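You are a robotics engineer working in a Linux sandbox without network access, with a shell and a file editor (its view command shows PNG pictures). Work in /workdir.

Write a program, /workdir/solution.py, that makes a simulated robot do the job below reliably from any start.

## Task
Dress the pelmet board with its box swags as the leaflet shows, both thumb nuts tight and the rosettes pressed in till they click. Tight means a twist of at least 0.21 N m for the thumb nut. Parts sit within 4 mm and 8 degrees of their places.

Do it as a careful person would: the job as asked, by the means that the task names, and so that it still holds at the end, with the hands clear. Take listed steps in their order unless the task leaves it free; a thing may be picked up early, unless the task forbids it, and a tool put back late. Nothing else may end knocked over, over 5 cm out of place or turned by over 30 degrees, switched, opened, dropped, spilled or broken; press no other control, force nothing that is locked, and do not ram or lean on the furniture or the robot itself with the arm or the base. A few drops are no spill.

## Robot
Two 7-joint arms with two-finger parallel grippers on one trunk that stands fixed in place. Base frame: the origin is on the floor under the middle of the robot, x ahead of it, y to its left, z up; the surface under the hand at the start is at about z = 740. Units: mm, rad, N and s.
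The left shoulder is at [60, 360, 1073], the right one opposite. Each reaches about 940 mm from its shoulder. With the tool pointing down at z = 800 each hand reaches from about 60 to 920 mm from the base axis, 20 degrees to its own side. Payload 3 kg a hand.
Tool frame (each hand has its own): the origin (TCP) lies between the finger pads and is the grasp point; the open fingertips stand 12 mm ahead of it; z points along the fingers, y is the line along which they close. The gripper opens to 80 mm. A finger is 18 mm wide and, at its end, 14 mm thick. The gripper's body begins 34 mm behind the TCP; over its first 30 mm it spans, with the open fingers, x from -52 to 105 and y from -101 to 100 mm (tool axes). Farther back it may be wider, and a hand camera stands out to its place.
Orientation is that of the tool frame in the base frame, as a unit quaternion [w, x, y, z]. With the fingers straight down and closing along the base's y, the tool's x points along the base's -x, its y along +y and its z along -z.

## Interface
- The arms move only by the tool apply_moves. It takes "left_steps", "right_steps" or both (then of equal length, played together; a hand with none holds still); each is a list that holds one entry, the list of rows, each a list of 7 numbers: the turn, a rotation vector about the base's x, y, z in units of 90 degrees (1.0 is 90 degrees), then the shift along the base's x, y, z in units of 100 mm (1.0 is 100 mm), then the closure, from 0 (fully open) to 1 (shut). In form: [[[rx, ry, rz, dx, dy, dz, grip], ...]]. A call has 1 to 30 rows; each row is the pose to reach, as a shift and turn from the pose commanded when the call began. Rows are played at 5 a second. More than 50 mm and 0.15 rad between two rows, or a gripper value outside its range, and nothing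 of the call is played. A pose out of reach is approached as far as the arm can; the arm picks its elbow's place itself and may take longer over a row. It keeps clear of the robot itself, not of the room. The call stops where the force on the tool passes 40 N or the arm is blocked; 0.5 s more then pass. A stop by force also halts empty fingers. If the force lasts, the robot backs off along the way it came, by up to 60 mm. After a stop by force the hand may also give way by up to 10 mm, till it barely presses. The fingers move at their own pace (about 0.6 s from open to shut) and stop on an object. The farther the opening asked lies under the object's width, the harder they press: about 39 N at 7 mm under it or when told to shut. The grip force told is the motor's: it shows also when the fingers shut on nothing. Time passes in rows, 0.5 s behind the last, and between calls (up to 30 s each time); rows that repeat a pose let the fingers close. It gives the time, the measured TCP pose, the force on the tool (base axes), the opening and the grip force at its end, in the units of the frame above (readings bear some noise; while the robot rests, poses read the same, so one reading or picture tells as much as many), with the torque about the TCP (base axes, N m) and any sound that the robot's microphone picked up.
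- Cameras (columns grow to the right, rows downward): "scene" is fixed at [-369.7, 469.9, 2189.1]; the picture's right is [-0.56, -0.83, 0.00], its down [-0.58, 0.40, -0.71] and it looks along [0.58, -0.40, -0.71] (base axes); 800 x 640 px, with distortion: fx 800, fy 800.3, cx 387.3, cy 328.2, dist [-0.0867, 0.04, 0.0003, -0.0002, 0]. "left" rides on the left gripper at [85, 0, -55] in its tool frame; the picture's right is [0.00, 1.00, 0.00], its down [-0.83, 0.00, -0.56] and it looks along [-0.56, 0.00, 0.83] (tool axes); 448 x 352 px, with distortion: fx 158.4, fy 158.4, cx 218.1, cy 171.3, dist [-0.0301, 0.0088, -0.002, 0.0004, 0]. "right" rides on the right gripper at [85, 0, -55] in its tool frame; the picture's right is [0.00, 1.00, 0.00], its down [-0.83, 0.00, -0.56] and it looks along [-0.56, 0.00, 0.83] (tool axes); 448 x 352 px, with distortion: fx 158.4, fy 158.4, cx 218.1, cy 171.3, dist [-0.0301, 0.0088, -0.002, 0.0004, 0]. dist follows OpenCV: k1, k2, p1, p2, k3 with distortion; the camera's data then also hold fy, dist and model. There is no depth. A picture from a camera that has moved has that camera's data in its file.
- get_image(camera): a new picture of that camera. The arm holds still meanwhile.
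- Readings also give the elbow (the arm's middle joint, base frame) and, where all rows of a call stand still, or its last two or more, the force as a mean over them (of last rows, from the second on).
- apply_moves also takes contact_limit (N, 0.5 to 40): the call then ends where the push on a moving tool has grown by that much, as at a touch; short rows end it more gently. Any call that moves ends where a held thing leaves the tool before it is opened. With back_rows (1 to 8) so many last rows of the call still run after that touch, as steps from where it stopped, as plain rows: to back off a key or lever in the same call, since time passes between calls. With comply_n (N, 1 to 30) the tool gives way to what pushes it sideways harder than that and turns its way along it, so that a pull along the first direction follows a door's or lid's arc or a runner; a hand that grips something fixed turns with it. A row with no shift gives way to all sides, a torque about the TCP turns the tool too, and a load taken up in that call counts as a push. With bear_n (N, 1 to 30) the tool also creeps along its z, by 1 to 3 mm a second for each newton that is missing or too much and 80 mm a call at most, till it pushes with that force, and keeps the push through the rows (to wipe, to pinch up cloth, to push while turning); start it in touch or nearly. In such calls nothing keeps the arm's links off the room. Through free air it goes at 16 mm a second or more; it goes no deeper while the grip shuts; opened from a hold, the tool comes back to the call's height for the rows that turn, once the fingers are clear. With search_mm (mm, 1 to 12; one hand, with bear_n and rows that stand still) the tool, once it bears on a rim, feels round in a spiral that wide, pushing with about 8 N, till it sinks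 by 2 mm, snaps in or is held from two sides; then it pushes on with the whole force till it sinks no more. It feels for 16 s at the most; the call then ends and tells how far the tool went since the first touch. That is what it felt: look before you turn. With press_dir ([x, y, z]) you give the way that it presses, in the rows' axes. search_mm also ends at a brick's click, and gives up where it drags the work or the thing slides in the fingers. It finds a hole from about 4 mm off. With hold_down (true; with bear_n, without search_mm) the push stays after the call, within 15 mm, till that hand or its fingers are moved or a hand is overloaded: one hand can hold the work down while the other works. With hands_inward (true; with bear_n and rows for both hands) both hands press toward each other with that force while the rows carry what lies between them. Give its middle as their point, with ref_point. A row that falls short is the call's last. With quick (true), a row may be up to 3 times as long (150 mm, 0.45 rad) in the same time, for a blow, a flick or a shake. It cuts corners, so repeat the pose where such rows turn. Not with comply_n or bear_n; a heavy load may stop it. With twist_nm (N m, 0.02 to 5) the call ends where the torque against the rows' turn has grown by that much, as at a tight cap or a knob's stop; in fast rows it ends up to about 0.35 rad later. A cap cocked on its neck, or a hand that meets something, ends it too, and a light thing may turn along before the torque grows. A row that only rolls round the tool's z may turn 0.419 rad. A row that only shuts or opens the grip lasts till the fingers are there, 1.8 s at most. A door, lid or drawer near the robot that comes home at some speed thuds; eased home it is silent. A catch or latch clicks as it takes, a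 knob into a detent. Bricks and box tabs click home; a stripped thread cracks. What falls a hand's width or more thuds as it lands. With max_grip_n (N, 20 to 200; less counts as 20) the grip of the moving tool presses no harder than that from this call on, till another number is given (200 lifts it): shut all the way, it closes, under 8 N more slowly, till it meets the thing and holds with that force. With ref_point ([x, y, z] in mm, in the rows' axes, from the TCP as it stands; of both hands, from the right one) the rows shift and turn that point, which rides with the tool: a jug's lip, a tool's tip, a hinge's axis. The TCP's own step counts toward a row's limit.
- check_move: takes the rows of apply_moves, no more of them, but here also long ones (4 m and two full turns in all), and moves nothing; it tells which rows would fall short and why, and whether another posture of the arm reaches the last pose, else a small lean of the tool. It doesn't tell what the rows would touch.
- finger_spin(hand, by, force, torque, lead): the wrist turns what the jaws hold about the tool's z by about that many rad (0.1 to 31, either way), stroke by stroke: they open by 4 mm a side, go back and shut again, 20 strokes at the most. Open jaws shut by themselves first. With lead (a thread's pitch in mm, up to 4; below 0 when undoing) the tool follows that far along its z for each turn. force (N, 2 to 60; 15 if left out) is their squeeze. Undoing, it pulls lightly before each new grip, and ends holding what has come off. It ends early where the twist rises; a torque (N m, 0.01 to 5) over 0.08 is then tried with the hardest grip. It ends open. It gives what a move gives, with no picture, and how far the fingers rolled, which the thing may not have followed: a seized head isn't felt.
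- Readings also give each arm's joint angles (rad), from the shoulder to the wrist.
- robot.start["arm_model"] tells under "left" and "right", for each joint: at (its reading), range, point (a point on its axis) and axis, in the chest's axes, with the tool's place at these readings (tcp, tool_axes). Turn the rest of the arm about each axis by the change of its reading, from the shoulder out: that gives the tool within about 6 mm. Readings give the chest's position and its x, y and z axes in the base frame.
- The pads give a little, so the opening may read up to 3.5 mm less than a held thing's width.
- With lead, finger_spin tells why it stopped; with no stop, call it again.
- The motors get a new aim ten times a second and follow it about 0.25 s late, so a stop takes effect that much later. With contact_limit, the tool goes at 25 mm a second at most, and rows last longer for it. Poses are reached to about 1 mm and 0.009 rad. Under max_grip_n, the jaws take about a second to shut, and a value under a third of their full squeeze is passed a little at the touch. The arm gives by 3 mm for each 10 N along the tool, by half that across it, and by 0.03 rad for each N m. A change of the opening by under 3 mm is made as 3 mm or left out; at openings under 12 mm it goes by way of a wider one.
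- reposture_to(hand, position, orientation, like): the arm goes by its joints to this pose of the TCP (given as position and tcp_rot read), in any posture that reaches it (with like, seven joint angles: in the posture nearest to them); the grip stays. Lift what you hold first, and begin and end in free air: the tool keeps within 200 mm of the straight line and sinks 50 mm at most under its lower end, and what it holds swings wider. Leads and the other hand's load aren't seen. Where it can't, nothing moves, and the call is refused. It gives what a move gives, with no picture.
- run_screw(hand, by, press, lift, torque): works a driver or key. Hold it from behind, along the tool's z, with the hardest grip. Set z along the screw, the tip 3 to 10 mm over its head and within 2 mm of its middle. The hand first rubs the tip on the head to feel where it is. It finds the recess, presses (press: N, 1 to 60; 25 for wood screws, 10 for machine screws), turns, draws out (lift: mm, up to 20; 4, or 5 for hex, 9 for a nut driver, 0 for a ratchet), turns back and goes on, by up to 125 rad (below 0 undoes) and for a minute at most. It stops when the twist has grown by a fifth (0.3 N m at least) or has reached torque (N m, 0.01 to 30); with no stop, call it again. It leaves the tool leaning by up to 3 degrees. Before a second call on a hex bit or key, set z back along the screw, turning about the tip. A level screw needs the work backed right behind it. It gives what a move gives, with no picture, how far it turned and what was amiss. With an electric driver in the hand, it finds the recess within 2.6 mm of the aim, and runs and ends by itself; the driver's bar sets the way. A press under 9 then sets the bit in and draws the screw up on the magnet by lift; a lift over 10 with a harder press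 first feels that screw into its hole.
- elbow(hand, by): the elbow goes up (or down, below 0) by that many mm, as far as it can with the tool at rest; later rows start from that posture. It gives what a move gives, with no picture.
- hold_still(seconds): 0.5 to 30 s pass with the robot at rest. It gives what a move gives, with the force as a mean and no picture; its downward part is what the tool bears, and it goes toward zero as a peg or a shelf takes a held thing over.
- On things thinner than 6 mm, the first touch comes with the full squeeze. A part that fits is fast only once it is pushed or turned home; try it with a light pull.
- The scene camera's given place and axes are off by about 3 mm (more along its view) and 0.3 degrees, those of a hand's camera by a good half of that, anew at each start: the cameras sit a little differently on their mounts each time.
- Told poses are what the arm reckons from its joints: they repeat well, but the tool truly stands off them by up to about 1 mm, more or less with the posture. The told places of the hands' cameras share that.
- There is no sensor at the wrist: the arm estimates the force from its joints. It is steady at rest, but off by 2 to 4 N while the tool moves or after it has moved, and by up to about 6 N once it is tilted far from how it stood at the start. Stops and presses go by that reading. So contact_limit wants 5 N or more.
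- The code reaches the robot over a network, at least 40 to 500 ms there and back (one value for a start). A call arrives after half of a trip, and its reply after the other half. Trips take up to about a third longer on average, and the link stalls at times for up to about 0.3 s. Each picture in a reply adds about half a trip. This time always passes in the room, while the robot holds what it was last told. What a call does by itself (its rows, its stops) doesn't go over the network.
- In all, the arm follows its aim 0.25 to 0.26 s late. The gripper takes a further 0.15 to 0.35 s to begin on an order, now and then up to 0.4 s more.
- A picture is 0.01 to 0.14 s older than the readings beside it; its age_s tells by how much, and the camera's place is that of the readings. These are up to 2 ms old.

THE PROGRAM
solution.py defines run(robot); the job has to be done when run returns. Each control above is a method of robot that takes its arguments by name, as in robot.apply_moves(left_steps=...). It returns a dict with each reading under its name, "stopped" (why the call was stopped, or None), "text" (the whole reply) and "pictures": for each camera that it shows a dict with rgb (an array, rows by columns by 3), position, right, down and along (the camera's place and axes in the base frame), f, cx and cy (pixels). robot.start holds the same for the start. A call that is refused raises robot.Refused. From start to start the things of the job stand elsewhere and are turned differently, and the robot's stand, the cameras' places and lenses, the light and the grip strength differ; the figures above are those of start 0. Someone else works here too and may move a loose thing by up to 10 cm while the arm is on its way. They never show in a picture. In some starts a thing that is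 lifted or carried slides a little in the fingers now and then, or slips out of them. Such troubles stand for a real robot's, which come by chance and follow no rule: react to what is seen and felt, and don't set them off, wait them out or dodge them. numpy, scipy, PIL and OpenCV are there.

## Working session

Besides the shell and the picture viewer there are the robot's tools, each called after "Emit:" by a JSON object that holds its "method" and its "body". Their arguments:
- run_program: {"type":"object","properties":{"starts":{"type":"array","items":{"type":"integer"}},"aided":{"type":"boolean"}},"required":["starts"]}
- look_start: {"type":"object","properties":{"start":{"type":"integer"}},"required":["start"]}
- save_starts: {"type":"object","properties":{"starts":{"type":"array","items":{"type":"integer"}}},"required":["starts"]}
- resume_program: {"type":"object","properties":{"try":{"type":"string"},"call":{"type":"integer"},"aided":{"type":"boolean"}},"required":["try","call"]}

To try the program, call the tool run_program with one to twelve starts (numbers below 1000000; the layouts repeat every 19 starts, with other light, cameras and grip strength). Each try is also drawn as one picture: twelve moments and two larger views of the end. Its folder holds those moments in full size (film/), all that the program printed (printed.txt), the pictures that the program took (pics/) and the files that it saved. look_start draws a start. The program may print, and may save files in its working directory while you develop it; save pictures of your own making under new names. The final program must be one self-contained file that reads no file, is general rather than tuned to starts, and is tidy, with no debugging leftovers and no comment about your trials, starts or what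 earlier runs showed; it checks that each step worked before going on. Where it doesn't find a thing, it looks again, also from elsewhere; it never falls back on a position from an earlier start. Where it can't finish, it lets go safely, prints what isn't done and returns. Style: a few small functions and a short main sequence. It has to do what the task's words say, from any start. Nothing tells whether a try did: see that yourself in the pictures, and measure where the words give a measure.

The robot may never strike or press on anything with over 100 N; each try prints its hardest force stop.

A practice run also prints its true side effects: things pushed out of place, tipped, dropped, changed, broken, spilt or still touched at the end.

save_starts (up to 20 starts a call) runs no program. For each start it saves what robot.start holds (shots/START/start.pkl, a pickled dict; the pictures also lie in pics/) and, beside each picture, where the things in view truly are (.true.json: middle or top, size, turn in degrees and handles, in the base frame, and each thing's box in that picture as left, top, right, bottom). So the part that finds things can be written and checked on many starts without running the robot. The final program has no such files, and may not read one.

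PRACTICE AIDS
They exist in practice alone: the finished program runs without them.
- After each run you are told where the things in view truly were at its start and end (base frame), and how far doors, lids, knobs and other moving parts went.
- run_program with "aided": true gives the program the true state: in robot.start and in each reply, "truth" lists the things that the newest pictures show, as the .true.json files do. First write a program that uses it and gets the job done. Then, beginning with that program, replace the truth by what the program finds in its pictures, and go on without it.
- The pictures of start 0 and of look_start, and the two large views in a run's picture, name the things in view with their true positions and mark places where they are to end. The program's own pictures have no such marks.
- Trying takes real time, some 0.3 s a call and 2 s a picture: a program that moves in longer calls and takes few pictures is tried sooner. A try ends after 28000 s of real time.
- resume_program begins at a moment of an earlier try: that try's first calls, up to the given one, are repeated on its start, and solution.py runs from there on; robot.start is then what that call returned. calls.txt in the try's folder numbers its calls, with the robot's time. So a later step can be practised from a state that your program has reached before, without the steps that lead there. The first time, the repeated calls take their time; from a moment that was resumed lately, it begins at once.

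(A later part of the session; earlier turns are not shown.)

```bash
cd /workdir && cat src/p1.py src/p1b.py
```

```text
"""Dresses the pelmet board: swags, bell, tails, cover strip, thumb nuts, rosettes.

Poses are 4x4 matrices in the base frame (mm, degrees). In the frame of the board and of each
part, x points to the back, y along the board and z up.
"""
from collections import namedtuple
from contextlib import suppress
from itertools import product

import cv2
import numpy as np
from numpy.linalg import inv, norm
from scipy.ndimage import map_coordinates
from scipy.optimize import least_squares
from scipy.spatial import ConvexHull
from scipy.spatial.transform import Rotation


# ---------------------------------------------------------------- geometry

def pose(x=0.0, y=0.0, z=0.0, yaw=0.0, pitch=0.0):
    """A shift, then a pitch about y, then a yaw about the pitched z."""
    T = np.eye(4)
    T[:3, :3] = Rotation.from_euler('YZ', [pitch, yaw], degrees=True).as_matrix()
    T[:3, 3] = x, y, z
    return T


def twist(step):
    """The pose for a shift (mm) and a rotation vector (degrees)."""
    T = pose(*step[:3])
    T[:3, :3] = Rotation.from_rotvec(step[3:], degrees=True).as_matrix()
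    return T


def framed(origin, axes):
    T = pose(*origin)
    T[:3, :3] = Rotation.from_matrix(np.transpose(axes)).as_matrix()
    return T


def carry(T, points):
    return np.asarray(points, float) @ T[..., :3, :3].swapaxes(-1, -2) + T[..., None, :3, 3]


def gap(start, goal):
    """The shift and the turn (degrees) from one pose to another, in base axes."""
    turn = Rotation.from_matrix(goal[:3, :3] @ start[:3, :3].T).as_rotvec(degrees=True)
    return goal[:3, 3] - start[:3, 3], turn


def distance(start, goal):
    return norm(goal[:3, 3] - start[:3, 3])


def raised(T, height):
    return pose(z=height) @ T


def at_height(T, z):
    return raised(T, z - T[2, 3])


def heading(T):
    return np.degrees(np.arctan2(T[1, 0], T[0, 0]))


def box(xs, ys, zs=(0,)):
    return np.array([(x, y, z) for x in xs for y in ys for z in zs], float)


def ring(x, y, z, radius):
    a = np.linspace(0, 2 * np.pi, 20, endpoint=False)
    return np.c_[x + radius * np.cos(a), y + radius * np.sin(a), np.full_like(a, z)]


# ---------------------------------------------------------------- shapes

Outline = namedtuple('Outline', 'points colour sign')    # convex; sign -1 for a hole
# rest and yaws: the height of its origin and the turns that it may have where it is stored.
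# body and rack: convex solids. cloth: the red of its drape.
Kind = namedtuple('Kind', 'name shape rest body cloth rack yaws', defaults=(None, (), range(-40, 41, 5)))


def drapery(name, rest, length, depth, pitch, drape, cloth, rack):
    """A swag, tail or bell. The origin is on top of the plate that it hangs by, between the holes."""
    plate = box((11.2 - depth, 11.2), (-length / 2, length / 2), (0, -11.2))
    holes = [Outline(ring(0, side * pitch / 2, 0, 4.3), 'lit red', -1) for side in SIDES]
    return Kind(name, [Outline(plate, 'red', 1)] + holes, rest, [drape, plate], cloth, rack)


def moved(T, shape):
    return [outline._replace(points=carry(T, outline.points)) for outline in shape]


def slab(xs, corners):
    return np.array([(x, y, z) for x in xs for y, z in corners], float)


def round_brass(*levels):
    return Outline(np.vstack([ring(0, 0, z, radius) for z, radius in levels]), 'gold', 1)


def peg_shape(ys):
    levels = (0, 3.8), (7.3, 3.8), (9.5, 2.6)
    return [Outline(np.vstack([ring(0, y, z, r) for z, r in levels]), 'brown', 1) for y in ys]


def strip_shape(stud=0):
    """The origin is on top, between the round holes; studs may stand out of these."""
    bores = [np.vstack([ring(0, side * STUD_Y, 0, 4.6), ring(0, side * STUD_Y, stud, 3.7)]) for side in SIDES]
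    sockets = [box((-4.2, 4.2), (-4.2, 4.2)) + (SOCKET_X, side * SOCKET_Y, 0) for side in SIDES]
    return [Outline(box((-39, 13), (-236.3, 236.3)), 'red', 1)] + [Outline(hole, 'red', -1) for hole in bores + sockets]


def rosette_shape():
    """Arm, disc and button; the origin is on the arm, over its peg."""
    def upright(*rings):
        return np.vstack([ring(0, -8.2, x, r)[:, [2, 0, 1]] for x, r in rings])
    return [Outline(box((-45, 7.4), (-6.9, 6.9)), 'gilt', 1),
            Outline(upright((-46.6, 20.5), (-51.6, 20.5)), 'gold', 1),
            Outline(upright((-55.4, 6.4), (-57.7, 3.8)), 'red', 1)]


# The board's frame has its origin on the ledge, in the middle of the row of pegs.
SIDES = 1, -1
LEDGE_Z = 924.6                      # above the floor
PEG_YS = [side * y for y in (18, 82, 146, 184, 220) for side in SIDES]
SWAG_Y, TAIL_Y = 114, 202
STUD_X, STUD_Y = 27.3, 110
SOCKET_X, SOCKET_Y = -24.8, 202.2    # the square holes, in the strip's frame
PLATE_SEAT, STRIP_SEAT = 11, 22.3    # heights of their tops over the ledge
NUT_SEAT, ROSETTE_SEAT = 15, 4       # heights of their tops over the strip

TABLE_Z = -184.6

SWAG_DRAPE = np.array([(x, y, z) for y in np.linspace(-109, 109, 7) for x in (-13, y * y / 1250 - 31.5) for z in (-12, y * y / 165 - 130)])
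TAIL_DRAPE = slab((-34, -24), [(-31.5, -11), (31.5, -11), (31.5, -168), (-31.5, -82)])
TAIL_CLOTH = slab((-32.5, -27), [(-28.5, -11), (29, -11), (29, -158), (-28.5, -80)])
BELL_CONE = np.array([(-24 - depth * np.sin(a), width * np.cos(a), z) for a in np.linspace(0, np.pi, 5)
                      for depth, width, z in ((9, 19, -11), (16, 30, -111))])
SWAG_RACK = [box((-11, 11), (y - 11, y + 11), (0, -141)) for y in (-32, 32)] + [box((-11, 35), (-45, 45), (-132, -141))]
TALL_RACK = [box((-24, 11), (-32, 32), (0, -177)), box((-24, 32), (-32, 32), (-160, -177))]

SWAG = drapery('swag', -44.3, 104.4, 34, 64, SWAG_DRAPE, SWAG_DRAPE * (0.6, 1, 1) - (7, 0, 0), SWAG_RACK)
BELL = drapery('bell', -8.3, 58, 48.4, 36, BELL_CONE, BELL_CONE, TALL_RACK)
TAILS = {side: drapery('tail', -8.3, 64.4, 50, 36, TAIL_DRAPE * (1, side, 1), TAIL_CLOTH * (1, side, 1), TALL_RACK)
         for side in SIDES}
STRIP = Kind('cover strip', strip_shape(), -164, [box((-39, 13), (-236, 236), (0, -11))], yaws=range(-40, 41, 2))
NUT_DISC, NUT_HOLE = round_brass((0, 14.7), (-9, 14.7)), Outline(ring(0, 0, 0, 3.8), 'lit gold', -1)
NUT = Kind('thumb nut', [NUT_DISC, NUT_HOLE], -171, [NUT_DISC.points[::2] * (1, 1, 4 / 3)], yaws=[0])
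UPTURNED_NUT = NUT._replace(shape=[round_brass((0, 7.5), (-6.3, 14.7), (-15, 14.7)), NUT_HOLE])
STANDING_NUT = NUT._replace(shape=moved(pose(-4.5, pitch=-90), [NUT_DISC, round_brass((-7, 7), (-15, 7))]),
                            yaws=range(0, 360, 15))
ROSETTE = Kind('rosette', rosette_shape(), -102.3,
               [box((-45, 7.4), (-6.9, 6.9), (0, -3)), rosette_shape()[1].points[::2], box((-3.7, 3.7), (-3.7, 3.7), (-3, -12.5))],
               rack=[box((-56, 16), (-36, 36), (-30, -83)), box((-38, 16), (-36, 36), (-3, -83))])

# The table, the board, its stand and the battens that the strip lies on.
FIXTURES = [box((-229, 600), (-700, 650), (TABLE_Z - 60, TABLE_Z)), box((-13, 70), (-238, 238), (-60, 12)),
            box((-12, 78), (-193, 193), (TABLE_Z, -169))]
FIXTURES += [box(xs, (side * y - half, side * y + half), zs) for side in SIDES for xs, y, half, zs in (
    ((20, 46), 140, 13, (-169, -60)), ((-144, -28), 146, 11, (TABLE_Z, -175)), ((23, 32), STUD_Y, 4, (12, 39)))]

PAD_RIM = np.array([(6.2, 51, 12.5), (6.0, 40.2, 12.2), (2.4, 37, 7.0), (-0.5, 37, 2.9),
                    (-6.2, 39.6, -5.4), (-6.3, 47.9, -5.6), (-1.0, 55.6, 2.1)])
OPEN_PADS = [Outline(PAD_RIM * (1, side, 1), 'dark', 1) for side in SIDES]    # in the tool's frame
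FINGER = np.vstack([box((-9, 9), (0, 14), (12, -6)), box((-9, 9), (14, 36), [-34])])
PALM = [box((-26, 26), (-101, 101), (-34, -105)), box((-54, 0), (-18, 18), (-40, -80)),
        box((62, 105), (-22, 22), (-38, -80)), box((0, 90), (-22, 22), (-70, -130)),
        box((-48, 48), (-48, 48), (-105, -220)), np.vstack([ring(-41, -41, z, 32)[::2] for z in (-108, -150)])]
PLAY = 18      # the fingers come in so much wider than the part
WAY_IN = 45    # and from so far off
```

```bash
cd /workdir && cat src/p2.py src/p2b.py src/p2c.py src/p2d.py
```

```text
# ---------------------------------------------------------------- vision

# Mixes of red, green and blue that bring a colour out, and the range of tint that tells it from the rest.
COLOURS = {'red': (1, -1.3, 0), 'lit red': (1, -0.9, 0), 'gold': (0, 1, -1.3), 'lit gold': (0, 1, -0.8),
           'gilt': (-0.8, 1.6, -0.8), 'brown': (1, 0, -1.6), 'dark': (-0.3, -0.4, -0.3)}
TINTS = {'red': (0.05, 0.25), 'gold': (0, 0.12), 'gilt': (0.01, 0.06), 'brown': (-0.15, 0.1)}
LAST_ROW = 288    # the gripper's body hides the rows below

# How far a guess may be off: x, y, z in mm, then about x, y, z in degrees.
LYING = 4, 4, 1, 0.05, 0.05, 3
FIXED = 2, 2, 1, 0.05, 0.05, 0.1
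SHIFTED = 3, 3, 3, 0.01, 0.01, 0.01
SHAKY = 2, 2, 1, 2, 2, 4
SEATED = 1, 1, 3, 0.5, 0.5, 1
HELD = 2, 0.4, 1, 0.5, 2, 0.7
FIRM = 0.05, 0.2, 0.05, 0.2, 0.05, 0.5

Fit = namedtuple('Fit', 'pose shares')


def camera_pose(picture):
    return framed(picture['position'], [picture['right'], picture['down'], picture['along']])


class View:
    """A picture of a hand camera, balanced on the white body of the gripper."""

    def __init__(self, picture, eye_shift=(0, 0, 0), in_front=()):
        self.to_camera, self.in_front = inv(pose(*eye_shift) @ camera_pose(picture)), list(in_front)
        self.focal = np.array([picture['f'], picture['fy']])
        self.centre = np.array([picture['cx'], picture['cy']])
        self.dist = picture['dist']
        rgb = np.asarray(picture['rgb'], np.float32)
        white = rgb[310:345, 100:350].mean((0, 1))
        self.rgb = cv2.GaussianBlur(rgb / white * white.mean() / np.median(rgb[:LAST_ROW]), (0, 0), 0.6)

    def project(self, points):
        c = carry(self.to_camera, points)
        x, y = np.moveaxis(c[..., :2] / np.maximum(c[..., 2:], 1), -1, 0).clip(-2, 2)
        k1, k2, p1, p2, k3 = self.dist
        r = x * x + y * y
        bend = 1 + r * (k1 + r * (k2 + r * k3))
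        return np.stack([x * bend + 2 * p1 * x * y + p2 * (r + 2 * x * x),
                         y * bend + 2 * p2 * x * y + p1 * (r + 2 * y * y)], -1) * self.focal + self.centre

    def inside(self, pixels):
        return ((pixels > 2) & (pixels < (self.rgb.shape[1] - 3, LAST_ROW))).all(-1)

    def sample(self, pixels):
        return cv2.remap(self.rgb, pixels.astype(np.float32), None, cv2.INTER_LINEAR)

    def tint(self, points, colour):
        pixels = self.project(points)
        return tint(self.sample(pixels), colour) * self.inside(pixels)


def tint(rgb, colour):
    """How much each pixel shows a colour, from 0 to 1, whatever the brightness."""
    return np.interp(rgb @ COLOURS[colour] / (rgb.sum(-1) + 0.1), TINTS[colour], (0, 1))


def silhouette(view, outline, T):
    """Points along the outline's rim as the view sees it, with their outward normals in the picture."""
    pixels = view.project(carry(T, outline.points))
    hull = cv2.convexHull(pixels.astype(np.float32), returnPoints=False)[:, 0]
    rim = []
    for a, b in zip(hull, np.roll(hull, -1)):
        count = int(np.clip(norm(pixels[b] - pixels[a]) / 4, 1, 40))
        share = (np.arange(count)[:, None] + 0.5) / count
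        start, way = outline.points[a], outline.points[b] - outline.points[a]
        rim.append(np.c_[start + share * way, np.tile(way / (norm(way) + 1e-9), (count, 1))])
    points, ways = np.hsplit(np.vstack(rim), 2)
    along = view.project(carry(T, points + ways / 10)) - view.project(carry(T, points))
    normals = along[:, ::-1] * (1, -1) / (norm(along, axis=1)[:, None] + 1e-9)
    return points, normals


def edges(view, outline, T, span):
    """Rim points, normals, and offset and contrast of the best colour edge within span pixels of each."""
    points, normals = silhouette(view, outline, T)
    pixels = view.project(carry(T, points))
    offsets = np.arange(-span - 1, span + 1.1, 0.25)
    profile = view.sample(pixels[:, None] + normals[:, None] * offsets[:, None]) @ COLOURS[outline.colour]
    drop, offsets = outline.sign * (profile[:, :-8] - profile[:, 8:]), offsets[4:-4]
    best = (drop * (1 - 0.3 * (offsets / span) ** 2)).argmax(1)
    contrast = drop[np.arange(len(best)), best] * (best > 0) * (best < len(offsets) - 1)
    crest = np.maximum(drop - 0.7 * contrast[:, None], 0) * (abs(offsets - offsets[best, None]) < 1.6)
    seen = view.inside(pixels)
    return points[seen], normals[seen], (crest @ offsets / (crest.sum(1) + 1e-9))[seen], contrast[seen]


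def fit(view, shape, guess, slack):
    """Fits a shape to the colour edges; slack is how far the guess may be off (mm, degrees, own axes).

    Returns the pose and, for each outline, the share of its rim that lies on an edge.
    """
    step, prior = np.zeros(6), np.diag(1 / np.square(slack))
    for span in (7, 7, 5, 4, 3, 2.5, 2.5, 2.5):
        T = guess @ twist(step)
        nudged = [guess @ twist(step + nudge) for nudge in np.eye(6) / 10]
        matrix, vector, shares = prior.copy(), -prior @ step, []
        for outline in shape:
            points, normals, offset, contrast = edges(view, outline, T, span)
            pixels = view.project(carry(T, points))
            slope = 10 * np.array([((view.project(carry(N, points)) - pixels) * normals).sum(1) for N in nudged])
            weight = np.clip(contrast / 0.04 - 0.5, 0, 1) / (1 + (4 * offset / span) ** 2) ** 2
            matrix += slope * weight @ slope.T
            vector += slope * weight @ offset
            shares.append(np.sum((contrast > 0.03) & (abs(offset) < 1)) / max(len(points), 10))
        step += np.linalg.solve(matrix, vector)
    return Fit(guess @ twist(step), np.array(shares))


def stencil(shape, yaw, half, cell):
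    """A plan of the shape that is positive just inside its rims and negative just outside."""
    plan = np.zeros((2 * half + 1, 2 * half + 1), np.uint8)
    for outline in shape:
        corners = np.int32(16 * (carry(pose(yaw=yaw), outline.points)[:, 1::-1] / cell + half))
        cv2.fillConvexPoly(plan, cv2.convexHull(corners), 255 * (outline.sign > 0), cv2.LINE_AA, 4)
    return np.float32(plan) - cv2.GaussianBlur(np.float32(plan), (0, 0), 2.5)


def search(view, shape, frame, xs, ys, yaws, cell=2.0):
    """Fits of a shape that lies level in an area of the frame's plane, the best first."""
    half = int(max(norm(outline.points[:, :2], axis=1).max() for outline in shape) / cell) + 8
    axes = [np.arange(min(ends) - half * cell, max(ends) + half * cell, cell) for ends in (xs, ys)]
    grid = np.stack(np.meshgrid(*axes, [0.0], indexing='ij'), -1)[:, :, 0]
    tint = np.float32(view.tint(carry(frame, grid), shape[0].colour))
    scores = np.array([cv2.matchTemplate(tint, stencil(shape, yaw, half, cell), cv2.TM_CCORR) for yaw in yaws])
    grid, best, fits = grid[half:-half, half:-half], scores.max(0), []
    for _ in range(5):
        i, k = np.unravel_index(best.argmax(), best.shape)
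        guess = frame @ pose(*grid[i, k], yaw=yaws[scores[:, i, k].argmax()])
        found = fit(view, shape, guess, LYING)
        if all(distance(found.pose, other.pose) > 20 for other in fits):
            fits.append(found)
        best[norm(grid - grid[i, k], axis=-1) < 22] = -np.inf
    return sorted(fits, key=lambda found: -found.shares.mean())


def blot(canvas, pixels, value=1):
    cv2.fillConvexPoly(canvas, cv2.convexHull(np.int32(16 * pixels)), value, shift=4)


def clues(view, kind, known):
    """For each pixel, from -1 to 1, whether it shows a part's colour and whether a lining; 0 where known solids explain it."""
    explained = np.zeros(view.rgb.shape[:2], np.uint8)
    explained[LAST_ROW:] = 1
    for solid in known + view.in_front:
        blot(explained, view.project(np.linspace(solid, solid[:, None], 9).reshape(-1, 3)))
    brass = tint(view.rgb, 'gold') * tint(view.rgb, 'gilt')
    coloured = np.minimum(2 * (tint(view.rgb, 'red') if kind.shape[0].colour == 'red' else brass), 1)
    cream = np.interp(view.rgb @ (0.5, 0.5, -1) / (view.rgb.sum(-1) + 0.1), (-0.005, 0.012, 0.04, 0.06), (-1, 1, 1, 0))
    return np.float32([2 * coloured - 1, cream / 2 - coloured]) * (1 - cv2.dilate(explained, np.ones((5, 5))))


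def tally(view, clue, kind, poses):
    """For each pose of a part, the sum of the clues under it and the most that they could give. Nearness gains nothing."""
    drape = kind.body[0] if kind.cloth is None else kind.cloth
    lining = drape[drape[:, 0] > drape[:, 0].max() - 0.1]
    fronts, backs, *others = [view.project(carry(poses, solid)) for solid in (drape, lining, *kind.body[1:])]
    from_behind = inv(view.to_camera @ poses)[:, 0, 3] > lining[0, 0]
    sums = []
    for index in range(len(poses)):
        canvas = np.zeros(clue.shape[1:], np.uint8)
        blot(canvas, fronts[index])
        if kind.cloth is not None and from_behind[index]:
            blot(canvas, backs[index], 2)
        for pixels in others:
            blot(canvas, pixels[index])
        x, y, width, height = cv2.boundingRect(canvas)
        area = np.s_[y:y + height, x:x + width]
        front, back = clue[0][area][canvas[area] == 1], clue[1][area][canvas[area] == 2]
        sums.append((front.sum() + back.sum(), len(front) + len(back) / 2))
    away = norm(carry(view.to_camera @ poses, [middle(kind)]), axis=-1)
    return np.array(sums) * np.minimum(away / 350, 1) ** 2


def middle(kind):
    corners = np.vstack(kind.body)
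    return (corners.min(0) + corners.max(0)) / 2


def jolt(poses, kind, spread, random):
    """The poses, each shifted and turned at random about the part's middle."""
    centre, steps = middle(kind), np.tile(np.eye(4), (len(poses), 1, 1))
    size = spread * random.uniform(0.2, 1, (len(poses), 1))
    steps[:, :3, :3] = Rotation.from_rotvec(size * random.normal(size=(len(poses), 3)), degrees=True).as_matrix()
    steps[:, :3, 3] = centre - steps[:, :3, :3] @ centre + 0.7 * size * random.normal(size=(len(poses), 3))
    return poses @ steps


def turns(kind, part):
    """The pose turned step by step about the axes of each of the part's solids."""
    return np.array([part @ pose(*solid.mean(0)) @ twist((0, 0, 0, *angle * axis)) @ pose(*-solid.mean(0))
                     for solid in kind.body for axis in np.eye(3) for angle in range(0, 360, 30)])


def match(sights, kind, poses, ground=(), spread=30):
    """Improves guesses at the pose of a part that may rest on some solids. Returns the best and its fit, up to 1."""
    def score(poses, size):
        astray = (abs(clearance(kind.body, poses, ground)) - 3).clip(0) if ground else 0
        sums, most = sum(tally(view, clue, kind, poses) for view, clue in sights).T
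        return sums - most * astray / (12 + size), most

    random, scores = np.random.default_rng(), score(poses, spread)[0]
    sizes = np.r_[np.geomspace(spread, spread / 5, 14), np.geomspace(spread / 2, 1.5, 22)]
    for kept, size in zip(np.geomspace(min(len(poses), 300), 2, len(sizes)).astype(int), sizes):
        best = np.argsort(-scores)[:kept]
        trials = jolt(np.repeat(poses[best], max(400 // kept, 8), 0), kind, size, random).reshape(kept, -1, 4, 4)
        trials[:, 0] = poses[best]
        scores = score(trials.reshape(-1, 4, 4), size)[0].reshape(kept, -1)
        poses, scores = trials[np.arange(kept), scores.argmax(1)], scores.max(1)
    best = poses[scores.argmax()]
    return best, scores.max() / (score(best[None], 0)[1][0] + 100)


def recheck(kind, part, sights, plane):
    """The pose of a part that may have slid a little in the xy plane of a frame; the last sight is from close by."""
    def posed(steps):
        return plane @ np.array([twist(step * (6, 6, 1, 2, 2, 6)) for step in steps]) @ inv(plane) @ part

    random, step = np.random.default_rng(), np.zeros(6)
    weights = [1 / (tally(view, clue, kind, part[None])[0, 1] + 100) / len(sights) for view, clue in sights]
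    for size in np.geomspace(1.5, 0.1, 10):
        steps = np.r_[[step], step + size * random.normal(size=(80, 6))]
        fits = sum(weight * tally(view, clue, kind, posed(steps))[:, 0] for weight, (view, clue) in zip(weights, sights))
        step = steps[(fits - 0.008 * np.square(steps).sum(1)).argmax()]
    view, (coloured, _) = sights[-1]
    if tally(view, np.array([coloured, 0 * coloured]), kind, posed([step]))[0, 0] < 0:
        raise Trouble(f'the {kind.name} is not where it was')
    return posed([step])[0]


def guesses(sights, kind, spots, count=8000):
    """Poses of a part, half of them flat on a side, with one of its solids on a spot that shows its colour well."""
    random = np.random.default_rng()
    votes = sum(map_coordinates(cv2.dilate(clue[0], np.ones((3, 3))), view.project(spots).T[::-1], order=0) for view, clue in sights)
    spots = spots[np.argsort(-votes)[np.geomspace(8, 300, count).astype(int) - 8]]
    ups = random.normal(size=(count, 3))
    ups[::2] = -random.choice(ConvexHull(np.vstack(kind.body)).equations[:, :3], count // 2)
    aheads = np.cross(ups, random.normal(size=(count, 3)))
    axes = np.stack([aheads, np.cross(ups, aheads), ups], 1)
    poses = np.tile(np.eye(4), (count, 1, 1))
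    poses[:, :3, :3] = axes / norm(axes, axis=2, keepdims=True)
    centres = random.choice([solid.mean(0) for solid in kind.body], count)
    poses[:, :3, 3] = spots - carry(poses, centres[:, None])[:, 0]
    return poses


# ---------------------------------------------------------------- grips and collisions

def fingers(opening):
    finger = FINGER + np.multiply.outer(opening / 2, (0, 1, 0))[..., None, :]
    return [finger, finger * (1, -1, 1)]


def hand(width):
    """The solids that a hand sweeps as it comes in to grip something that wide."""
    solids = fingers(np.minimum(width + PLAY, 80)) + PALM
    return [np.concatenate([solid, solid - (0, 0, WAY_IN)], -2) for solid in solids]


def facings(solid):
    normals = ConvexHull(solid.reshape(-1, *solid.shape[-2:])[0]).equations[:, :3]
    return np.unique((normals * np.sign(normals @ (1, 2.3, 4.7))[:, None]).round(3), axis=0)


def clearance(solids, poses, obstacles):
    """For each pose of the solids, how far they keep from the obstacles (up to 15 mm; below 0 where they overlap)."""
    least = np.full(len(poses), 15.0)
    for solid in solids:
        corners, own = carry(poses, solid), facings(solid) @ poses[:, :3, :3].swapaxes(1, 2)
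        for obstacle in obstacles:
            apart = np.maximum(corners.min(1) - obstacle.max(0), obstacle.min(0) - corners.max(1)).max(1)
            near = np.flatnonzero((apart < least) & (least > -10))
            if len(near):
                other = np.tile(facings(obstacle), (len(near), 1, 1))
                crossed = np.cross(own[near, :, None], other[:, None]).reshape(len(near), -1, 3)
                ways = np.concatenate([own[near], other, crossed + 1e-6], 1).swapaxes(1, 2)
                ways /= norm(ways, axis=1, keepdims=True)
                a, b = corners[near] @ ways, obstacle @ ways
                least[near] = np.minimum(least[near], np.maximum(a.min(1) - b.max(1), b.min(1) - a.max(1)).max(1))
    return least


def pinches(solid):
    """Places where the pads can take a solid: the axis that they close along, the middle, the width, whether it is square."""
    low, size, planes = solid.min(0), np.ptp(solid, axis=0), ConvexHull(solid).equations
    cells = low + box(*[np.arange(1, length, 2) for length in size])
    cells = cells[(cells @ planes[:, :3].T + planes[:, 3]).max(1) < 0]
    for axis in np.flatnonzero(size < 68):
        across = np.arange(3) != axis
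        for spot in low + size * box(*[(np.arange(count) + 0.5) / count for count in across * (size // 42) * 2 + 1]):
            aside = abs(cells - spot)[:, across].max(1)
            if aside.min() < 1.5:
                pinched, beside = cells[aside < 8], cells[aside < 16, axis]
                width = np.ptp(pinched[:, axis])
                spot[axis] = pinched[:, axis].min() + width / 2
                if np.ptp(beside) < width + 5 and np.ptp(pinched, axis=0)[across].max() > 11:
                    yield axis, spot, width + 2, 8 * len(pinched) > 0.88 * np.prod(np.ptp(pinched, axis=0) + 2)


def any_grips(kind):
    """Tool poses, widths and firmness of all grips on a part that a hand can take without running into it.

    The soft rosette gives way lengthwise, and its thin faces can't be felt in the fingers.
    """
    grips = [(framed(spot, np.roll(np.diag([side, side, 1]), axis - 1, 1)) @ pose(pitch=angle) @ pose(z=-shallow), width, not shallow)
             for solid in kind.body for axis, spot, width, square in pinches(solid) if kind is not ROSETTE or axis and width > 13
             for side, angle, shallow in product(SIDES, range(0, 360, 15), (0, 7) if square else [0])]
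    tools, widths, firm = map(np.array, zip(*grips))
    free = clearance(hand(widths), tools, kind.body) > 3
    return tools[free], widths[free], firm[free]
```

```bash
cd /workdir && cat src/p3.py src/p4.py
```

```text
# ---------------------------------------------------------------- arms

DOWN = np.diag([-1.0, 1.0, -1.0, 1.0])    # fingers down, closing along y, the camera nearest the robot
SAFE_Z = LEDGE_Z + 110                    # from here up, hand and load clear everything on the bench
NEAREST, EASY_REACH = 320, 700
GIVE = 0.3                                # mm that the arm yields for each newton


class Trouble(Exception):
    """A step did not work."""


class Lost(Trouble):
    """A part does not lie as it was stored."""


class Arm:
    """One arm with its gripper and camera."""

    def __init__(self, robot, name, sounds):
        self.robot, self.name, self.side, self.sounds = robot, name, 1 if name == 'left' else -1, sounds
        start = robot.start
        self.model, self.chest = start['arm_model'][name], framed(start['chest position'], start['chest axes'])
        self.shoulder, self.tip = carry(self.chest, self.model['point'])[0], framed(self.model['tcp'], self.model['tool_axes'])
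        self.closure, self.load, self.wary, self.eye_errors = 0.0, None, False, []
        self.read(start)
        self.picture = start['pictures'][name]
        self.mount = inv(camera_pose(self.picture)) @ self.tool

    def read(self, reply):
        self.reply, self.opening, self.angles = reply, reply[self.name + '_opening'], reply[self.name + '_joint angles']
        self.tool = pose(*reply[self.name + '_position'])
        self.tool[:3, :3] = Rotation.from_quat(np.roll(reply[self.name + '_tcp_rot'], -1)).as_matrix()
        self.sounds.append(str(reply.get('heard')))

    def call(self, control, **arguments):
        self.read(getattr(self.robot, control)(**arguments))
        return self.reply.get('stopped')

    def stretch(self, goal):
        """How far the wrist has to be from the shoulder for this pose of the tool."""
        wrist = goal[:3, 3] - 207 * goal[:3, 2] - self.shoulder
        along = wrist @ goal[:3, 2]
        return np.hypot(norm(wrist - along * goal[:3, 2]) - 88, along)

    def tool_at(self, angles):
        T = self.chest
        for point, axis, turn in zip(self.model['point'], self.model['axis'], angles - self.model['at']):
            joint = np.eye(4)
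            joint[:3, :3] = cv2.Rodrigues(turn * np.array(axis))[0]
            joint[:3, 3] = point - joint[:3, :3] @ point
            T = T @ joint
        return T @ self.tip

    def posture(self, goal, last=None):
        """Joint angles that reach a pose with ease, close to the last ones if these are given; or None."""
        def miss(angles):
            return np.r_[((self.tool_at(angles) - goal)[:3] * (50, 50, 50, 1)).ravel(), 0.3 * (angles - home)[:6]]

        home, (low, high) = self.model['at'], np.transpose(self.model['range'])
        for seed in [last] if last else [home[:6] + [roll] for roll in (-2.2, 0.6)]:
            if 235 < self.stretch(goal) < EASY_REACH + 10:
                found = least_squares(miss, seed, bounds=(low + 0.2, high - 0.2), max_nfev=40)
                if norm(found.fun[:12]) < 0.5 and abs(found.x[2]) < 1 and not (last and abs(found.x - last).max() > 1.1):
                    return found.x.tolist()

    def reaches(self, *goals):
        """Whether it can go from one of the poses to the next without changing its posture much."""
        angles = None
        return all(angles := self.posture(goal, angles) for goal in goals)

    def view(self):
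        """The last picture. The open pads in it show how the camera really sits."""
        if self.opening > 79.5:
            plain, along = View(self.picture), np.array(self.picture['along'])
            seeds = [pose(*depth * along) @ self.tool @ pose(*self.eye_error()) for depth in (0, -6, 6, -12, 12)]
            pads = max((fit(plain, OPEN_PADS, seed, SHIFTED) for seed in seeds), key=lambda found: found.shares.sum())
            if pads.shares.min() > 0.45:
                self.eye_errors.append((inv(self.tool) @ pads.pose)[:3, 3])
        pads = [carry(self.tool, finger) for finger in fingers(self.opening)]
        return View(self.picture, -self.tool[:3, :3] @ self.eye_error(), pads)

    def eye_error(self):
        return np.median(self.eye_errors, axis=0) if self.eye_errors else np.zeros(3)

    def look(self):
        self.picture = self.robot.get_image(camera=self.name)['pictures'][self.name]
        self.tool = camera_pose(self.picture) @ self.mount
        return self.view()

    def shift(self, shift=(0, 0, 0), turn=(0, 0, 0), rows=1, **options):
        """One straight move from the commanded pose; returns why it was stopped, if it was."""
        whole = np.r_[np.divide(turn, 90), np.divide(shift, 100)]
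        path = [(whole * min(row / rows, 1)).tolist() + [self.closure] for row in range(1, rows + 2)]
        return self.call('apply_moves', **{self.name + '_steps': [path]}, **options)

    def move(self, goal, stride=40, **options):
        """Goes straight to a pose. Once it has run into something, it always feels its way."""
        if self.wary:
            options.setdefault('contact_limit', 20)
        for _ in range(2):
            shift, turn = gap(self.tool, goal)
            rows = int(max(norm(shift) / stride, norm(turn) / 7)) + 1
            legs = rows // 29 + 1
            for _ in range(legs):
                if stopped := self.shift(shift / legs, turn / legs, rows // legs + (legs > 1), **options):
                    self.wary |= 'passed its limit' in stopped
                    raise Trouble(stopped.split(';')[0])
            if distance(self.tool, goal) < 6:
                return
        raise Trouble(f'the {self.name} hand cannot reach')

    def swing(self, goal):
        """Goes by the joints, a stretch at a time, through free air to a pose that may be turned any way."""
        start, end = self.angles, self.posture(goal)
        if not end:
            return self.move(goal)
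        lowest = min(self.tool[2, 3], goal[2, 3])
        path = np.linspace(start, end, int(abs(np.subtract(end, start)).max()) + 2)[1:]
        for angles, T in zip(path, [*map(self.tool_at, path[:-1]), goal]):
            T = raised(T, max(lowest - T[2, 3], 0))
            turn = np.roll(Rotation.from_matrix(T[:3, :3]).as_quat(), 1)
            try:
                stopped = self.call('reposture_to', hand=self.name, position=T[:3, 3].tolist(),
                                    orientation=turn.tolist(), like=angles.tolist())
            except self.robot.Refused:
                stopped = self.move(T)
            if stopped:
                raise Trouble(stopped.split(';')[0])

    def creep(self, goal):
        """A slow move close to things, which ends at a touch."""
        self.move(goal, stride=5, contact_limit=10)

    def settle(self, goal, lever=30):
        """Takes out the last half millimetre, also for points a lever's length from the fingers."""
        for _ in range(10):
            shift, turn = gap(self.tool, goal)
            if norm(shift[:2]) + lever * abs(np.radians(turn[2])) < 0.45:
                return
            self.shift(shift / 2, turn / 2)

    def sink(self, depth, force=7):
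        """Goes down till it touches."""
        return self.shift((0, 0, -depth), rows=min(round(depth), 29), contact_limit=force)

    def bear(self, force, **options):
        """Presses straight down, then eases off."""
        if not self.shift(rows=8, bear_n=force, press_dir=[0, 0, -1], **options):
            self.shift((0, 0, force * GIVE))

    def travel(self, goal):
        """Goes up, across and down. A half turn goes the way that keeps the camera on the arm's own side."""
        self.rise()
        over = self.above(goal)
        if self.tool[2, 2] > -0.8 or abs(self.angles[2]) > 1.3:
            self.swing(raised(over, 60))
        elif norm(gap(self.tool, over)[1]) > 135:
            self.move(self.tool @ pose(yaw=self.side * (90 if self.camera_is_near() else -90)))
        self.move(over)
        if distance(over, goal) > 0:
            self.move(goal, stride=30, contact_limit=20)

    def above(self, T):
        """The pose at a safe height over this one, and far enough from the shoulder for the elbow to fold."""
        out = T[:2, 3] - self.shoulder[:2]
        return pose(*out * max(NEAREST / norm(out) - 1, 0), max(SAFE_Z - T[2, 3], 0)) @ T

    def camera_is_near(self):
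        return self.tool[:2, 0] @ (self.tool[:2, 3] - self.shoulder[:2]) < 0

    def rise(self):
        if self.tool[2, 3] < SAFE_Z - 5:
            self.move(self.above(self.tool))

    def park(self):
        goal = pose(*self.shoulder + (340, 200 * self.side, 110)) @ DOWN
        if distance(self.tool, goal) > 10:
            self.travel(goal)

    def open(self, opening=80):
        closure = max(1 - opening / 80, 0.0)
        if closure != self.closure:
            self.closure = closure
            self.shift()


# ---------------------------------------------------------------- the bench

TRIES = 4
TABLE_LOOKOUTS = (-130, 0), (-130, 110), (-130, -110), (-60, 0)

Grip = namedtuple('Grip', 'arm tool width')    # tool: its pose in the frame of the part


def rack_lookouts(*sides):
    return [(x, side * y) for x, y in ((-60, 400), (-130, 330), (-40, 520)) for side in sides]


class Bench:
    """Both arms, what is known of the things on the bench, and the search for stored parts."""

    def __init__(self, robot):
        self.sounds = []
        self.arms = [Arm(robot, name, self.sounds) for name in ('right', 'left')]
        self.board, self.racks, self.placed = None, [], []

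    def local(self, T):
        return (inv(self.board) @ T)[:3, 3]

    def count(self, kind):
        return sum(other is kind for other, _ in self.placed)

    def clicked(self):
        return any('snap' in sound for sound in self.sounds)

    def other(self, arm):
        return self.arms[arm is self.arms[0]]

    def obstacles(self, parts=()):
        """The solids of the bench, of the parts in place and of further parts, each a kind and a pose."""
        return [carry(self.board, solid) for solid in FIXTURES] + self.racks + bodies([*self.placed, *parts])

    def for_both(self, tool, width=0):
        return [Grip(arm, tool, width) for arm in self.arms]

    def choose(self, grips, *places):
        """The first of the nearer arm's grips that reaches all places easily. The other arm makes way."""
        def effort(grip):
            return (max(EASY_REACH, *(grip.arm.stretch(T @ grip.tool) for T in places)),
                    max(norm(T[:3, 3] - grip.arm.shoulder) for T in places))

        grip = min(grips, key=effort)
        self.other(grip.arm).park()
        return grip

    def look_from(self, place):
        arm = self.choose(self.for_both(DOWN), place).arm
        arm.open()
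        arm.travel(place @ DOWN)
        return arm.look()

    def first_views(self):
        yield from [arm.view() for arm in self.arms]
        for yaw in (0, -45, 45, -90, 90):
            yield self.look_from(pose(yaw=yaw) @ pose(520, 0, SAFE_Z + 140))

    def find_board(self):
        """Finds the long red strip from afar, then the row of pegs behind it."""
        level = pose(z=LEDGE_Z + STRIP.rest)
        for view in self.first_views():
            strip = search(view, STRIP.shape[:1], level, (-200, 900), (-900, 900), np.arange(-90, 90, 3), cell=5)[0]
            if strip.shares[0] < 0.7:
                continue
            near = at_height(strip.pose, LEDGE_Z)
            if near[:2, 0] @ near[:2, 3] < 0:
                near = near @ pose(-26, yaw=180)
            for x in (30, -30):
                view = self.look_from(near @ pose(x, 0, 130))
                pegs = search(view, peg_shape(PEG_YS), near, (-40, 260), (-160, 160), np.arange(-30, 31))[0]
                if pegs.shares.mean() > 0.7:
                    self.board = pegs.pose
                    return
        raise Trouble('the board is not to be seen')

    def look_out(self, x, y):
        return self.look_from(self.board @ pose(x, y, 150 if abs(y) > 250 else 110))

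    def spot(self, kind, view, y):
        """Poses of the stored parts of a kind that a view from that far along the board shows."""
        area = ((-260, -25), (y - 300, y + 300)) if abs(y) < 250 else ((-300, 150), np.sign(y) * np.r_[250, 700])
        fits = search(view, kind.shape, raised(self.board, kind.rest), *area, kind.yaws)
        found = [part.pose for part in fits if is_a(kind, view, part)][:1 if kind is STRIP else 2]
        self.racks += [carry(part, solid) for part in found for solid in kind.rack]
        return found

    def find(self, kind, lookouts, count=1):
        """Poses of the stored parts of a kind; looks from one place after another till it sees enough."""
        found = []
        for x, y in lookouts:
            found = max(self.spot(kind, self.look_out(x, y), y), found, key=len)
            if len(found) >= count:
                break
        if not found:
            raise Lost(f'no {kind.name} is to be seen')
        return found[:count]


def bodies(parts):
    return [carry(T, solid) for kind, T in parts for solid in kind.body]


def is_a(kind, view, part):
    """Whether a fit is good. From above, a tail looks much like the bell, and wood much like brass."""
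    outline, (rim, *marks) = kind.shape[0], part.shares
    if kind is BELL and fit(view, TAILS[1].shape, part.pose, LYING).shares[0] > rim:
        return False
    if outline.colour == 'gold' and view.tint(carry(part.pose, [0.7 * outline.points]), 'gilt').mean() < 0.5:
        return False
    if kind is STRIP or kind is STANDING_NUT:
        return rim > 0.5
    return rim > 0.45 and rim + (np.mean(marks) - 0.1 if kind is ROSETTE else min(marks)) > 1.15


def home_in(arm, kind, part, stand):
    """Looks at a part from close by (stand: the tool's pose in its frame) till it is seen to lie still."""
    arm.travel(part @ stand)
    for _ in range(TRIES):
        view = arm.look()
        close = fit(view, kind.shape, part, LYING)
        if not is_a(kind, view, close):
            break
        if distance(close.pose, part) < 4:
            return close.pose
        part = close.pose
        arm.creep(part @ stand)
    raise Lost(f'the {kind.name} is not where it was')


def check_placed(arm, kind, seat):
    """Rises from a part that it has let go, and sees whether that sits in its place."""
    arm.move(raised(arm.tool, 45), stride=15)
    placed = fit(arm.look(), kind.shape, seat, SEATED)
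    if placed.shares[:3].mean() < 0.45 or distance(placed.pose, seat) > 3:
        raise Trouble(f'the {kind.name} does not sit in its place')


# ---------------------------------------------------------------- a part in the hand

SLIDES = [pose()] + [slide for side in SIDES for slide in (
    pose(pitch=6 * side), pose(5 * side), pose(z=5 * side), pose(pitch=12 * side), pose(yaw=6 * side))]


class Load:
    """Grips a part from close by. It then knows how that lies in the fingers, and the way it has come."""

    def __init__(self, kind, part, grip, touch=False):
        self.kind, self.origin, self.route, self.grip = kind, part, [], grip
        self.arm, self.held = grip.arm, inv(grip.tool)
        self.arm.open(grip.width + PLAY)
        self.arm.creep(raised(self.goal(part), 6 * touch))
        if touch:
            self.arm.sink(12, force=5)
        self.held[::2, 3] = (inv(self.arm.tool) @ part)[::2, 3]
        self.arm.open(0)
        self.arm.load = self
        if not self.in_fingers():
            self.release()
            self.arm.move(self.arm.tool @ pose(z=-WAY_IN), stride=15)
            raise Lost(f'the fingers missed the {kind.name}')

    def in_fingers(self):
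        width = self.grip.width
        return max(width / 3 if self.kind is ROSETTE else width - 8, 4) < self.arm.opening < width + 8

    def squeezed(self):
        """The part as it is in the fingers: the soft rosette gives."""
        squash = min(self.arm.opening / self.grip.width, 1) if self.kind is ROSETTE else 1
        change = inv(self.held) @ np.diag([1, squash, 1, 1]) @ self.held
        return self.kind._replace(shape=moved(change, self.kind.shape), body=[carry(change, solid) for solid in self.kind.body])

    def goal(self, place):
        """The tool's pose that brings the part to a place."""
        return place @ inv(self.held)

    def carry(self, *places, **options):
        """Takes the part along a route, the first leg slowly."""
        for place in places:
            self.arm.move(self.goal(place), stride=35 if self.route else 5, **options)
            self.route.append(place)

    def swing(self, place):
        """Turns the part over in free air, from where there is no straight way back."""
        self.arm.swing(self.goal(place))
        self.origin, self.route = None, [place]

    def release(self):
        self.arm.load = None
        self.arm.open(self.grip.width + 9)

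    def set_down(self, place):
        self.arm.move(raised(self.goal(place), 16), stride=10, contact_limit=10)
        self.arm.sink(20)
        self.release()
        self.arm.move(self.arm.tool @ pose(z=-30), stride=15)

    def put_back(self, board):
        """Takes the part back the way it came, or else lays it where the table is bare."""
        if not self.in_fingers():
            return self.release()
        for place in reversed(self.route):
            self.arm.move(self.goal(place), stride=25)
        if self.origin is not None:
            return self.set_down(self.origin)
        beside_racks = pose(-100, 510 * self.arm.side, 280, yaw=65 * self.arm.side) @ pose(pitch=-35)
        over = board @ (pose(-130, 0, 280) if self.kind.shape[0].colour != 'red' else beside_racks) @ DOWN
        self.arm.swing(over)
        with suppress(Trouble):
            self.arm.creep(raised(over, TABLE_Z - 250))
        self.release()

    def measure(self, view):
        """Sees how the part lies in the fingers now. A hint of a slide is trusted less than the grip."""
        tool, shape, fits = self.arm.tool, moved(self.held, self.squeezed().shape), []
        for slide in SLIDES if self.in_fingers() else ():
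            fits.append(fit(view, shape, tool @ slide, HELD))
            best = max(fits, key=lambda found: found.shares.sum())
            rim, *marks = best.shares
            if rim > 0.4 and rim + max(marks) > 1.3 or rim + sum(marks) > 1.75:
                slide = norm(carry(best.pose, shape[0].points) - carry(tool, shape[0].points), axis=1).max()
                if slide < 2.5 and self.kind is not STRIP:
                    best = fit(view, shape, tool, FIRM)
                self.held = inv(tool) @ best.pose @ self.held
                return
        raise Trouble(f'the {self.kind.name} is no longer as it was gripped')

    def height_over(self, seat, span):
        """Of the higher one of two points a span to either side of the origin."""
        return carry(inv(seat) @ self.arm.tool @ self.held, box([0], (-span, span)))[:, 2].max()

    def put_on(self, locate, engage, span=0):
        """Measures part and seat from the route's end and lowers the part, which engages that far over its seat."""
        arm = self.arm
        for _ in range(TRIES):
            view = arm.look()
            self.measure(view)
            seat = locate(view)
            arm.move(raised(self.goal(seat), engage + 8), stride=10, contact_limit=10)
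            arm.move(raised(self.goal(seat), engage + 3), stride=3)
            arm.settle(raised(self.goal(seat), engage + 3), 4 + 1.5 * span)
            if self.lower(seat, engage, span):
                return seat
            arm.move(raised(self.goal(seat), engage + 12), stride=5)
            arm.move(self.goal(self.route[-1]), stride=15)
        raise Trouble(f'the {self.kind.name} does not go on')

    def lower(self, seat, engage, span):
        """Lowers the part, feeling round for the way where it rests on a rim. Returns whether it went on."""
        level = engage - 7 if self.kind is STRIP else -3
        self.arm.sink(self.height_over(seat, 0) - level, force=11)
        if self.kind is not STRIP and self.height_over(seat, 0) > 3.5:
            self.arm.bear(8, search_mm=3)
        if span:
            self.measure(self.arm.look())
        return self.height_over(seat, span) < max(level, 0) + 3.5
```

```bash
cd /workdir && cat src/p5.py
```

```text
# ---------------------------------------------------------------- fallen parts

SWING_Z = SAFE_Z + 150    # parts are turned over at this height
PAD_PLANE = twist((0, 0, 0, 90, 0, 0))


def sight(view, kind, parts):
    """A view with its clues to a part, given the other parts that are known."""
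    return view, clues(view, kind, bodies(parts))


def close_stands(bench, spot, obstacles):
    """Places for a look at a spot from the front and from either side, as low as the hand can safely go."""
    for aside in (0, -120, 120):
        way_down = bench.board @ [pose(min(spot[0], -120), spot[1] + aside, z) for z in range(130, -130, -20)]
        free = (clearance(hand(80), way_down @ DOWN, obstacles) > 14) & (way_down[:, 2, 3] > bench.board[2, 3] + spot[2] + 50)
        yield way_down[max(np.cumprod(free).sum() - 2, 0)]


def find_fallen(bench, kind, side):
    """Looks along the whole bench for a part that may lie any way. Returns its pose, the sights and all other parts."""
    views, parts = [], list(bench.placed)
    taken = [kind.name] + [other.name for other, _ in parts]
    for y in (400, 110, -110, -400):
        views.append(bench.look_out(-130 if abs(y) < 250 else -100, y))
        stored = (STRIP, NUT) if abs(y) < 250 else (SWAG, BELL, TAILS[np.sign(y)], ROSETTE)
        parts += [(other, T) for other in stored if other.name not in taken or side * y < -250 or other is ROSETTE
                  for T in bench.spot(other, views[-1], y)]
    sights = [sight(view, kind, parts) for view in views]
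    spots = carry(bench.board, box(range(-240, 120, 10), range(-620, 620, 10), np.arange(TABLE_Z, 50, 10)))
    part, _ = match(sights, kind, guesses(sights, kind, spots), bench.obstacles(parts))
    for stand in close_stands(bench, bench.local(part @ pose(*middle(kind))), bench.obstacles([*parts, (kind, part)])):
        with suppress(Trouble):
            sights.append(sight(bench.look_from(stand), kind, parts))
    part, quality = match(sights, kind, np.r_[turns(kind, part), guesses(sights, kind, spots)], bench.obstacles(parts))
    if quality < 0.3:
        raise Trouble(f'the {kind.name} is not to be found on the bench')
    return part, sights, parts


def way_in(part, route, grip):
    """Where the tool goes, from high up to just before the grip."""
    return [route[2] @ grip.tool] + [T @ grip.tool @ pose(z=-WAY_IN) for T in (route[1], part)]


def way_out(bench, kind, part, grip, obstacles, margin):
    """A route that draws a part out of its corner and lifts it clear of everything; or None."""
    tool = part @ grip.tool
    outs = np.array([(0, 0, 10), (-25, 0, 10), (-50, 0, 0), (-50, 0, 25), (-90, 0, 15), (-45, 45, 10), (-45, -45, 10), (-130, 0, 15)])
    for back, out in product((20, 8), outs @ bench.board[:3, :3].T):
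        first = pose(*-back * tool[:3, 2]) @ part
        route = [first, pose(*out) @ first, pose(*out[:2], SWING_Z - tool[2, 3]) @ first]
        way = np.array([pose(*out * share) @ first for share in (0, 0.3, 0.6)] + [raised(route[1], z) for z in range(0, 250, 20)])
        room = clearance(kind.body, way, obstacles)
        if room.min() > -5 and room[4:].min() > 10 and clearance(hand(grip.width), way @ grip.tool, obstacles).min() > margin:
            return route if grip.arm.reaches(*way_in(part, route, grip), tool) else None


def meeting(*grips):
    """A pose of the part at which both arms reach their grips, coming down from either side; or None."""
    right, left = [grip.tool for grip in sorted(grips, key=lambda grip: grip.arm.side)]
    half = np.arccos(np.clip(left[:3, 2] @ right[:3, 2], -1, 1)) / 2
    ways = [(0, -side * np.sin(half), -np.cos(half)) for side in SIDES] + [(0, 0, 0.01)]
    turn = Rotation.align_vectors(ways, [left[:3, 2], right[:3, 2], right[:3, 0] + 0.9 * left[:3, 0]])[0].as_rotvec(degrees=True)
    for pitch in (-20, -45, 5) if half > 0.4 else ():
        place = pose(610, 0, SWING_Z, pitch=pitch) @ twist((0, 0, 0, *turn)) @ pose(*-(left[:3, 3] + right[:3, 3]) / 2)
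        if all(grip.arm.reaches(place @ grip.tool @ pose(z=-130), place @ grip.tool) for grip in grips):
            return place


def plan(bench, kind, part, goals, obstacles):
    """Grips that lead to one of the goal grips, by turns of either arm, and the way out for the first of them."""
    def room(beside):
        return clearance(hand(widths), tools, [carry(beside.tool, solid) for solid in hand(beside.width)])

    def best(arm, merits, count):
        return [Grip(arm, tools[i], widths[i]) for i in np.argsort(-merits)[:count] if merits[i] > 0]

    def chains(margin):
        yield from ([goal] for goal in goals if clearance(hand(goal.width), (part @ goal.tool)[None], obstacles) > margin)
        picks = (free > margin) * (upright > 0.3) * (free.clip(None, 10) + 10 * upright + 6 * firm)
        for goal in goals:
            yield from ([pick, goal] for pick in best(bench.other(goal.arm), picks * (room(goal) > 6), 12))
        for goal in goals:
            for pick in best(goal.arm, picks, 12):
                between = (np.minimum(room(goal), room(pick)) - 6) * firm * (widths + 20)
                yield from ([pick, grip, goal] for grip in best(bench.other(goal.arm), between, 6))

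    tools, widths, firm = any_grips(kind)
    free, upright = clearance(hand(widths), part @ tools, obstacles), -(part @ tools)[:, 2, 2]
    for margin in (4, 1, -2):
        for chain in chains(margin):
            if chain[0].arm.reaches(part @ chain[0].tool) and all(meeting(*pair) is not None for pair in zip(chain, chain[1:])):
                if route := way_out(bench, kind, part, chain[0], obstacles, margin):
                    return chain, route
    raise Trouble(f'the {kind.name} lies out of reach')


def hand_over(load, grip, parts):
    """Passes a part to the other hand."""
    place, giver = meeting(load.grip, grip), load.arm
    load.swing(place)
    grip.arm.open()
    grip.arm.swing(place @ grip.tool @ pose(z=-130))
    try:
        views = [giver.look(), grip.arm.look()]
        grip.arm.move(place @ grip.tool @ pose(z=-WAY_IN), stride=15)
        views.append(grip.arm.look())
        for view in views[1:]:
            view.in_front += views[0].in_front
        place = recheck(load.squeezed(), place, [sight(view, load.kind, parts) for view in views], giver.tool @ PAD_PLANE)
        close = fit(views[-1], load.squeezed().shape, place, SHAKY)
        if grip.tool[2, 2] < -0.8 and is_a(load.kind, views[-1], close):
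            place = close.pose
        taken = Load(load.kind, place, grip)
        taken.origin = None
        load.release()
    finally:
        idle = grip.arm if giver.load else giver
        idle.open()
        idle.move(idle.tool @ pose(z=-130), stride=15)
        idle.park()
    return taken


def retrieve(bench, kind, goals, place):
    """Takes up a fallen part, passes it from hand to hand till one of the goal grips has it, and brings it to a place."""
    part, sights, parts = find_fallen(bench, kind, np.sign(round(bench.local(place)[1])))
    over = at_height(place @ pose(-90), SWING_Z)
    goals = [goal for goal in goals if goal.arm.reaches(over @ goal.tool, place @ goal.tool)] or [bench.choose(goals, place)]
    (pick, *further), route = plan(bench, kind, part, goals, bench.obstacles(parts))
    arm = pick.arm
    bench.other(arm).park()
    arm.open()
    arm.rise()
    way = way_in(part, route, pick)
    arm.swing(way[0])
    try:
        for goal in way[1:]:
            arm.move(goal, stride=15, contact_limit=15)
        sights = sights[-2:] + [sight(arm.look(), kind, parts)]
        load = Load(kind, recheck(kind, part, sights, pose(*carry(part, middle(kind))[0])), pick)
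    except Trouble:
        for goal in reversed(way):
            arm.move(goal, stride=15)
        raise
    load.carry(*route, contact_limit=20)
    for grip in further:
        load = hand_over(load, grip, parts)
    load.swing(over)
    load.carry(place)
    return load
```

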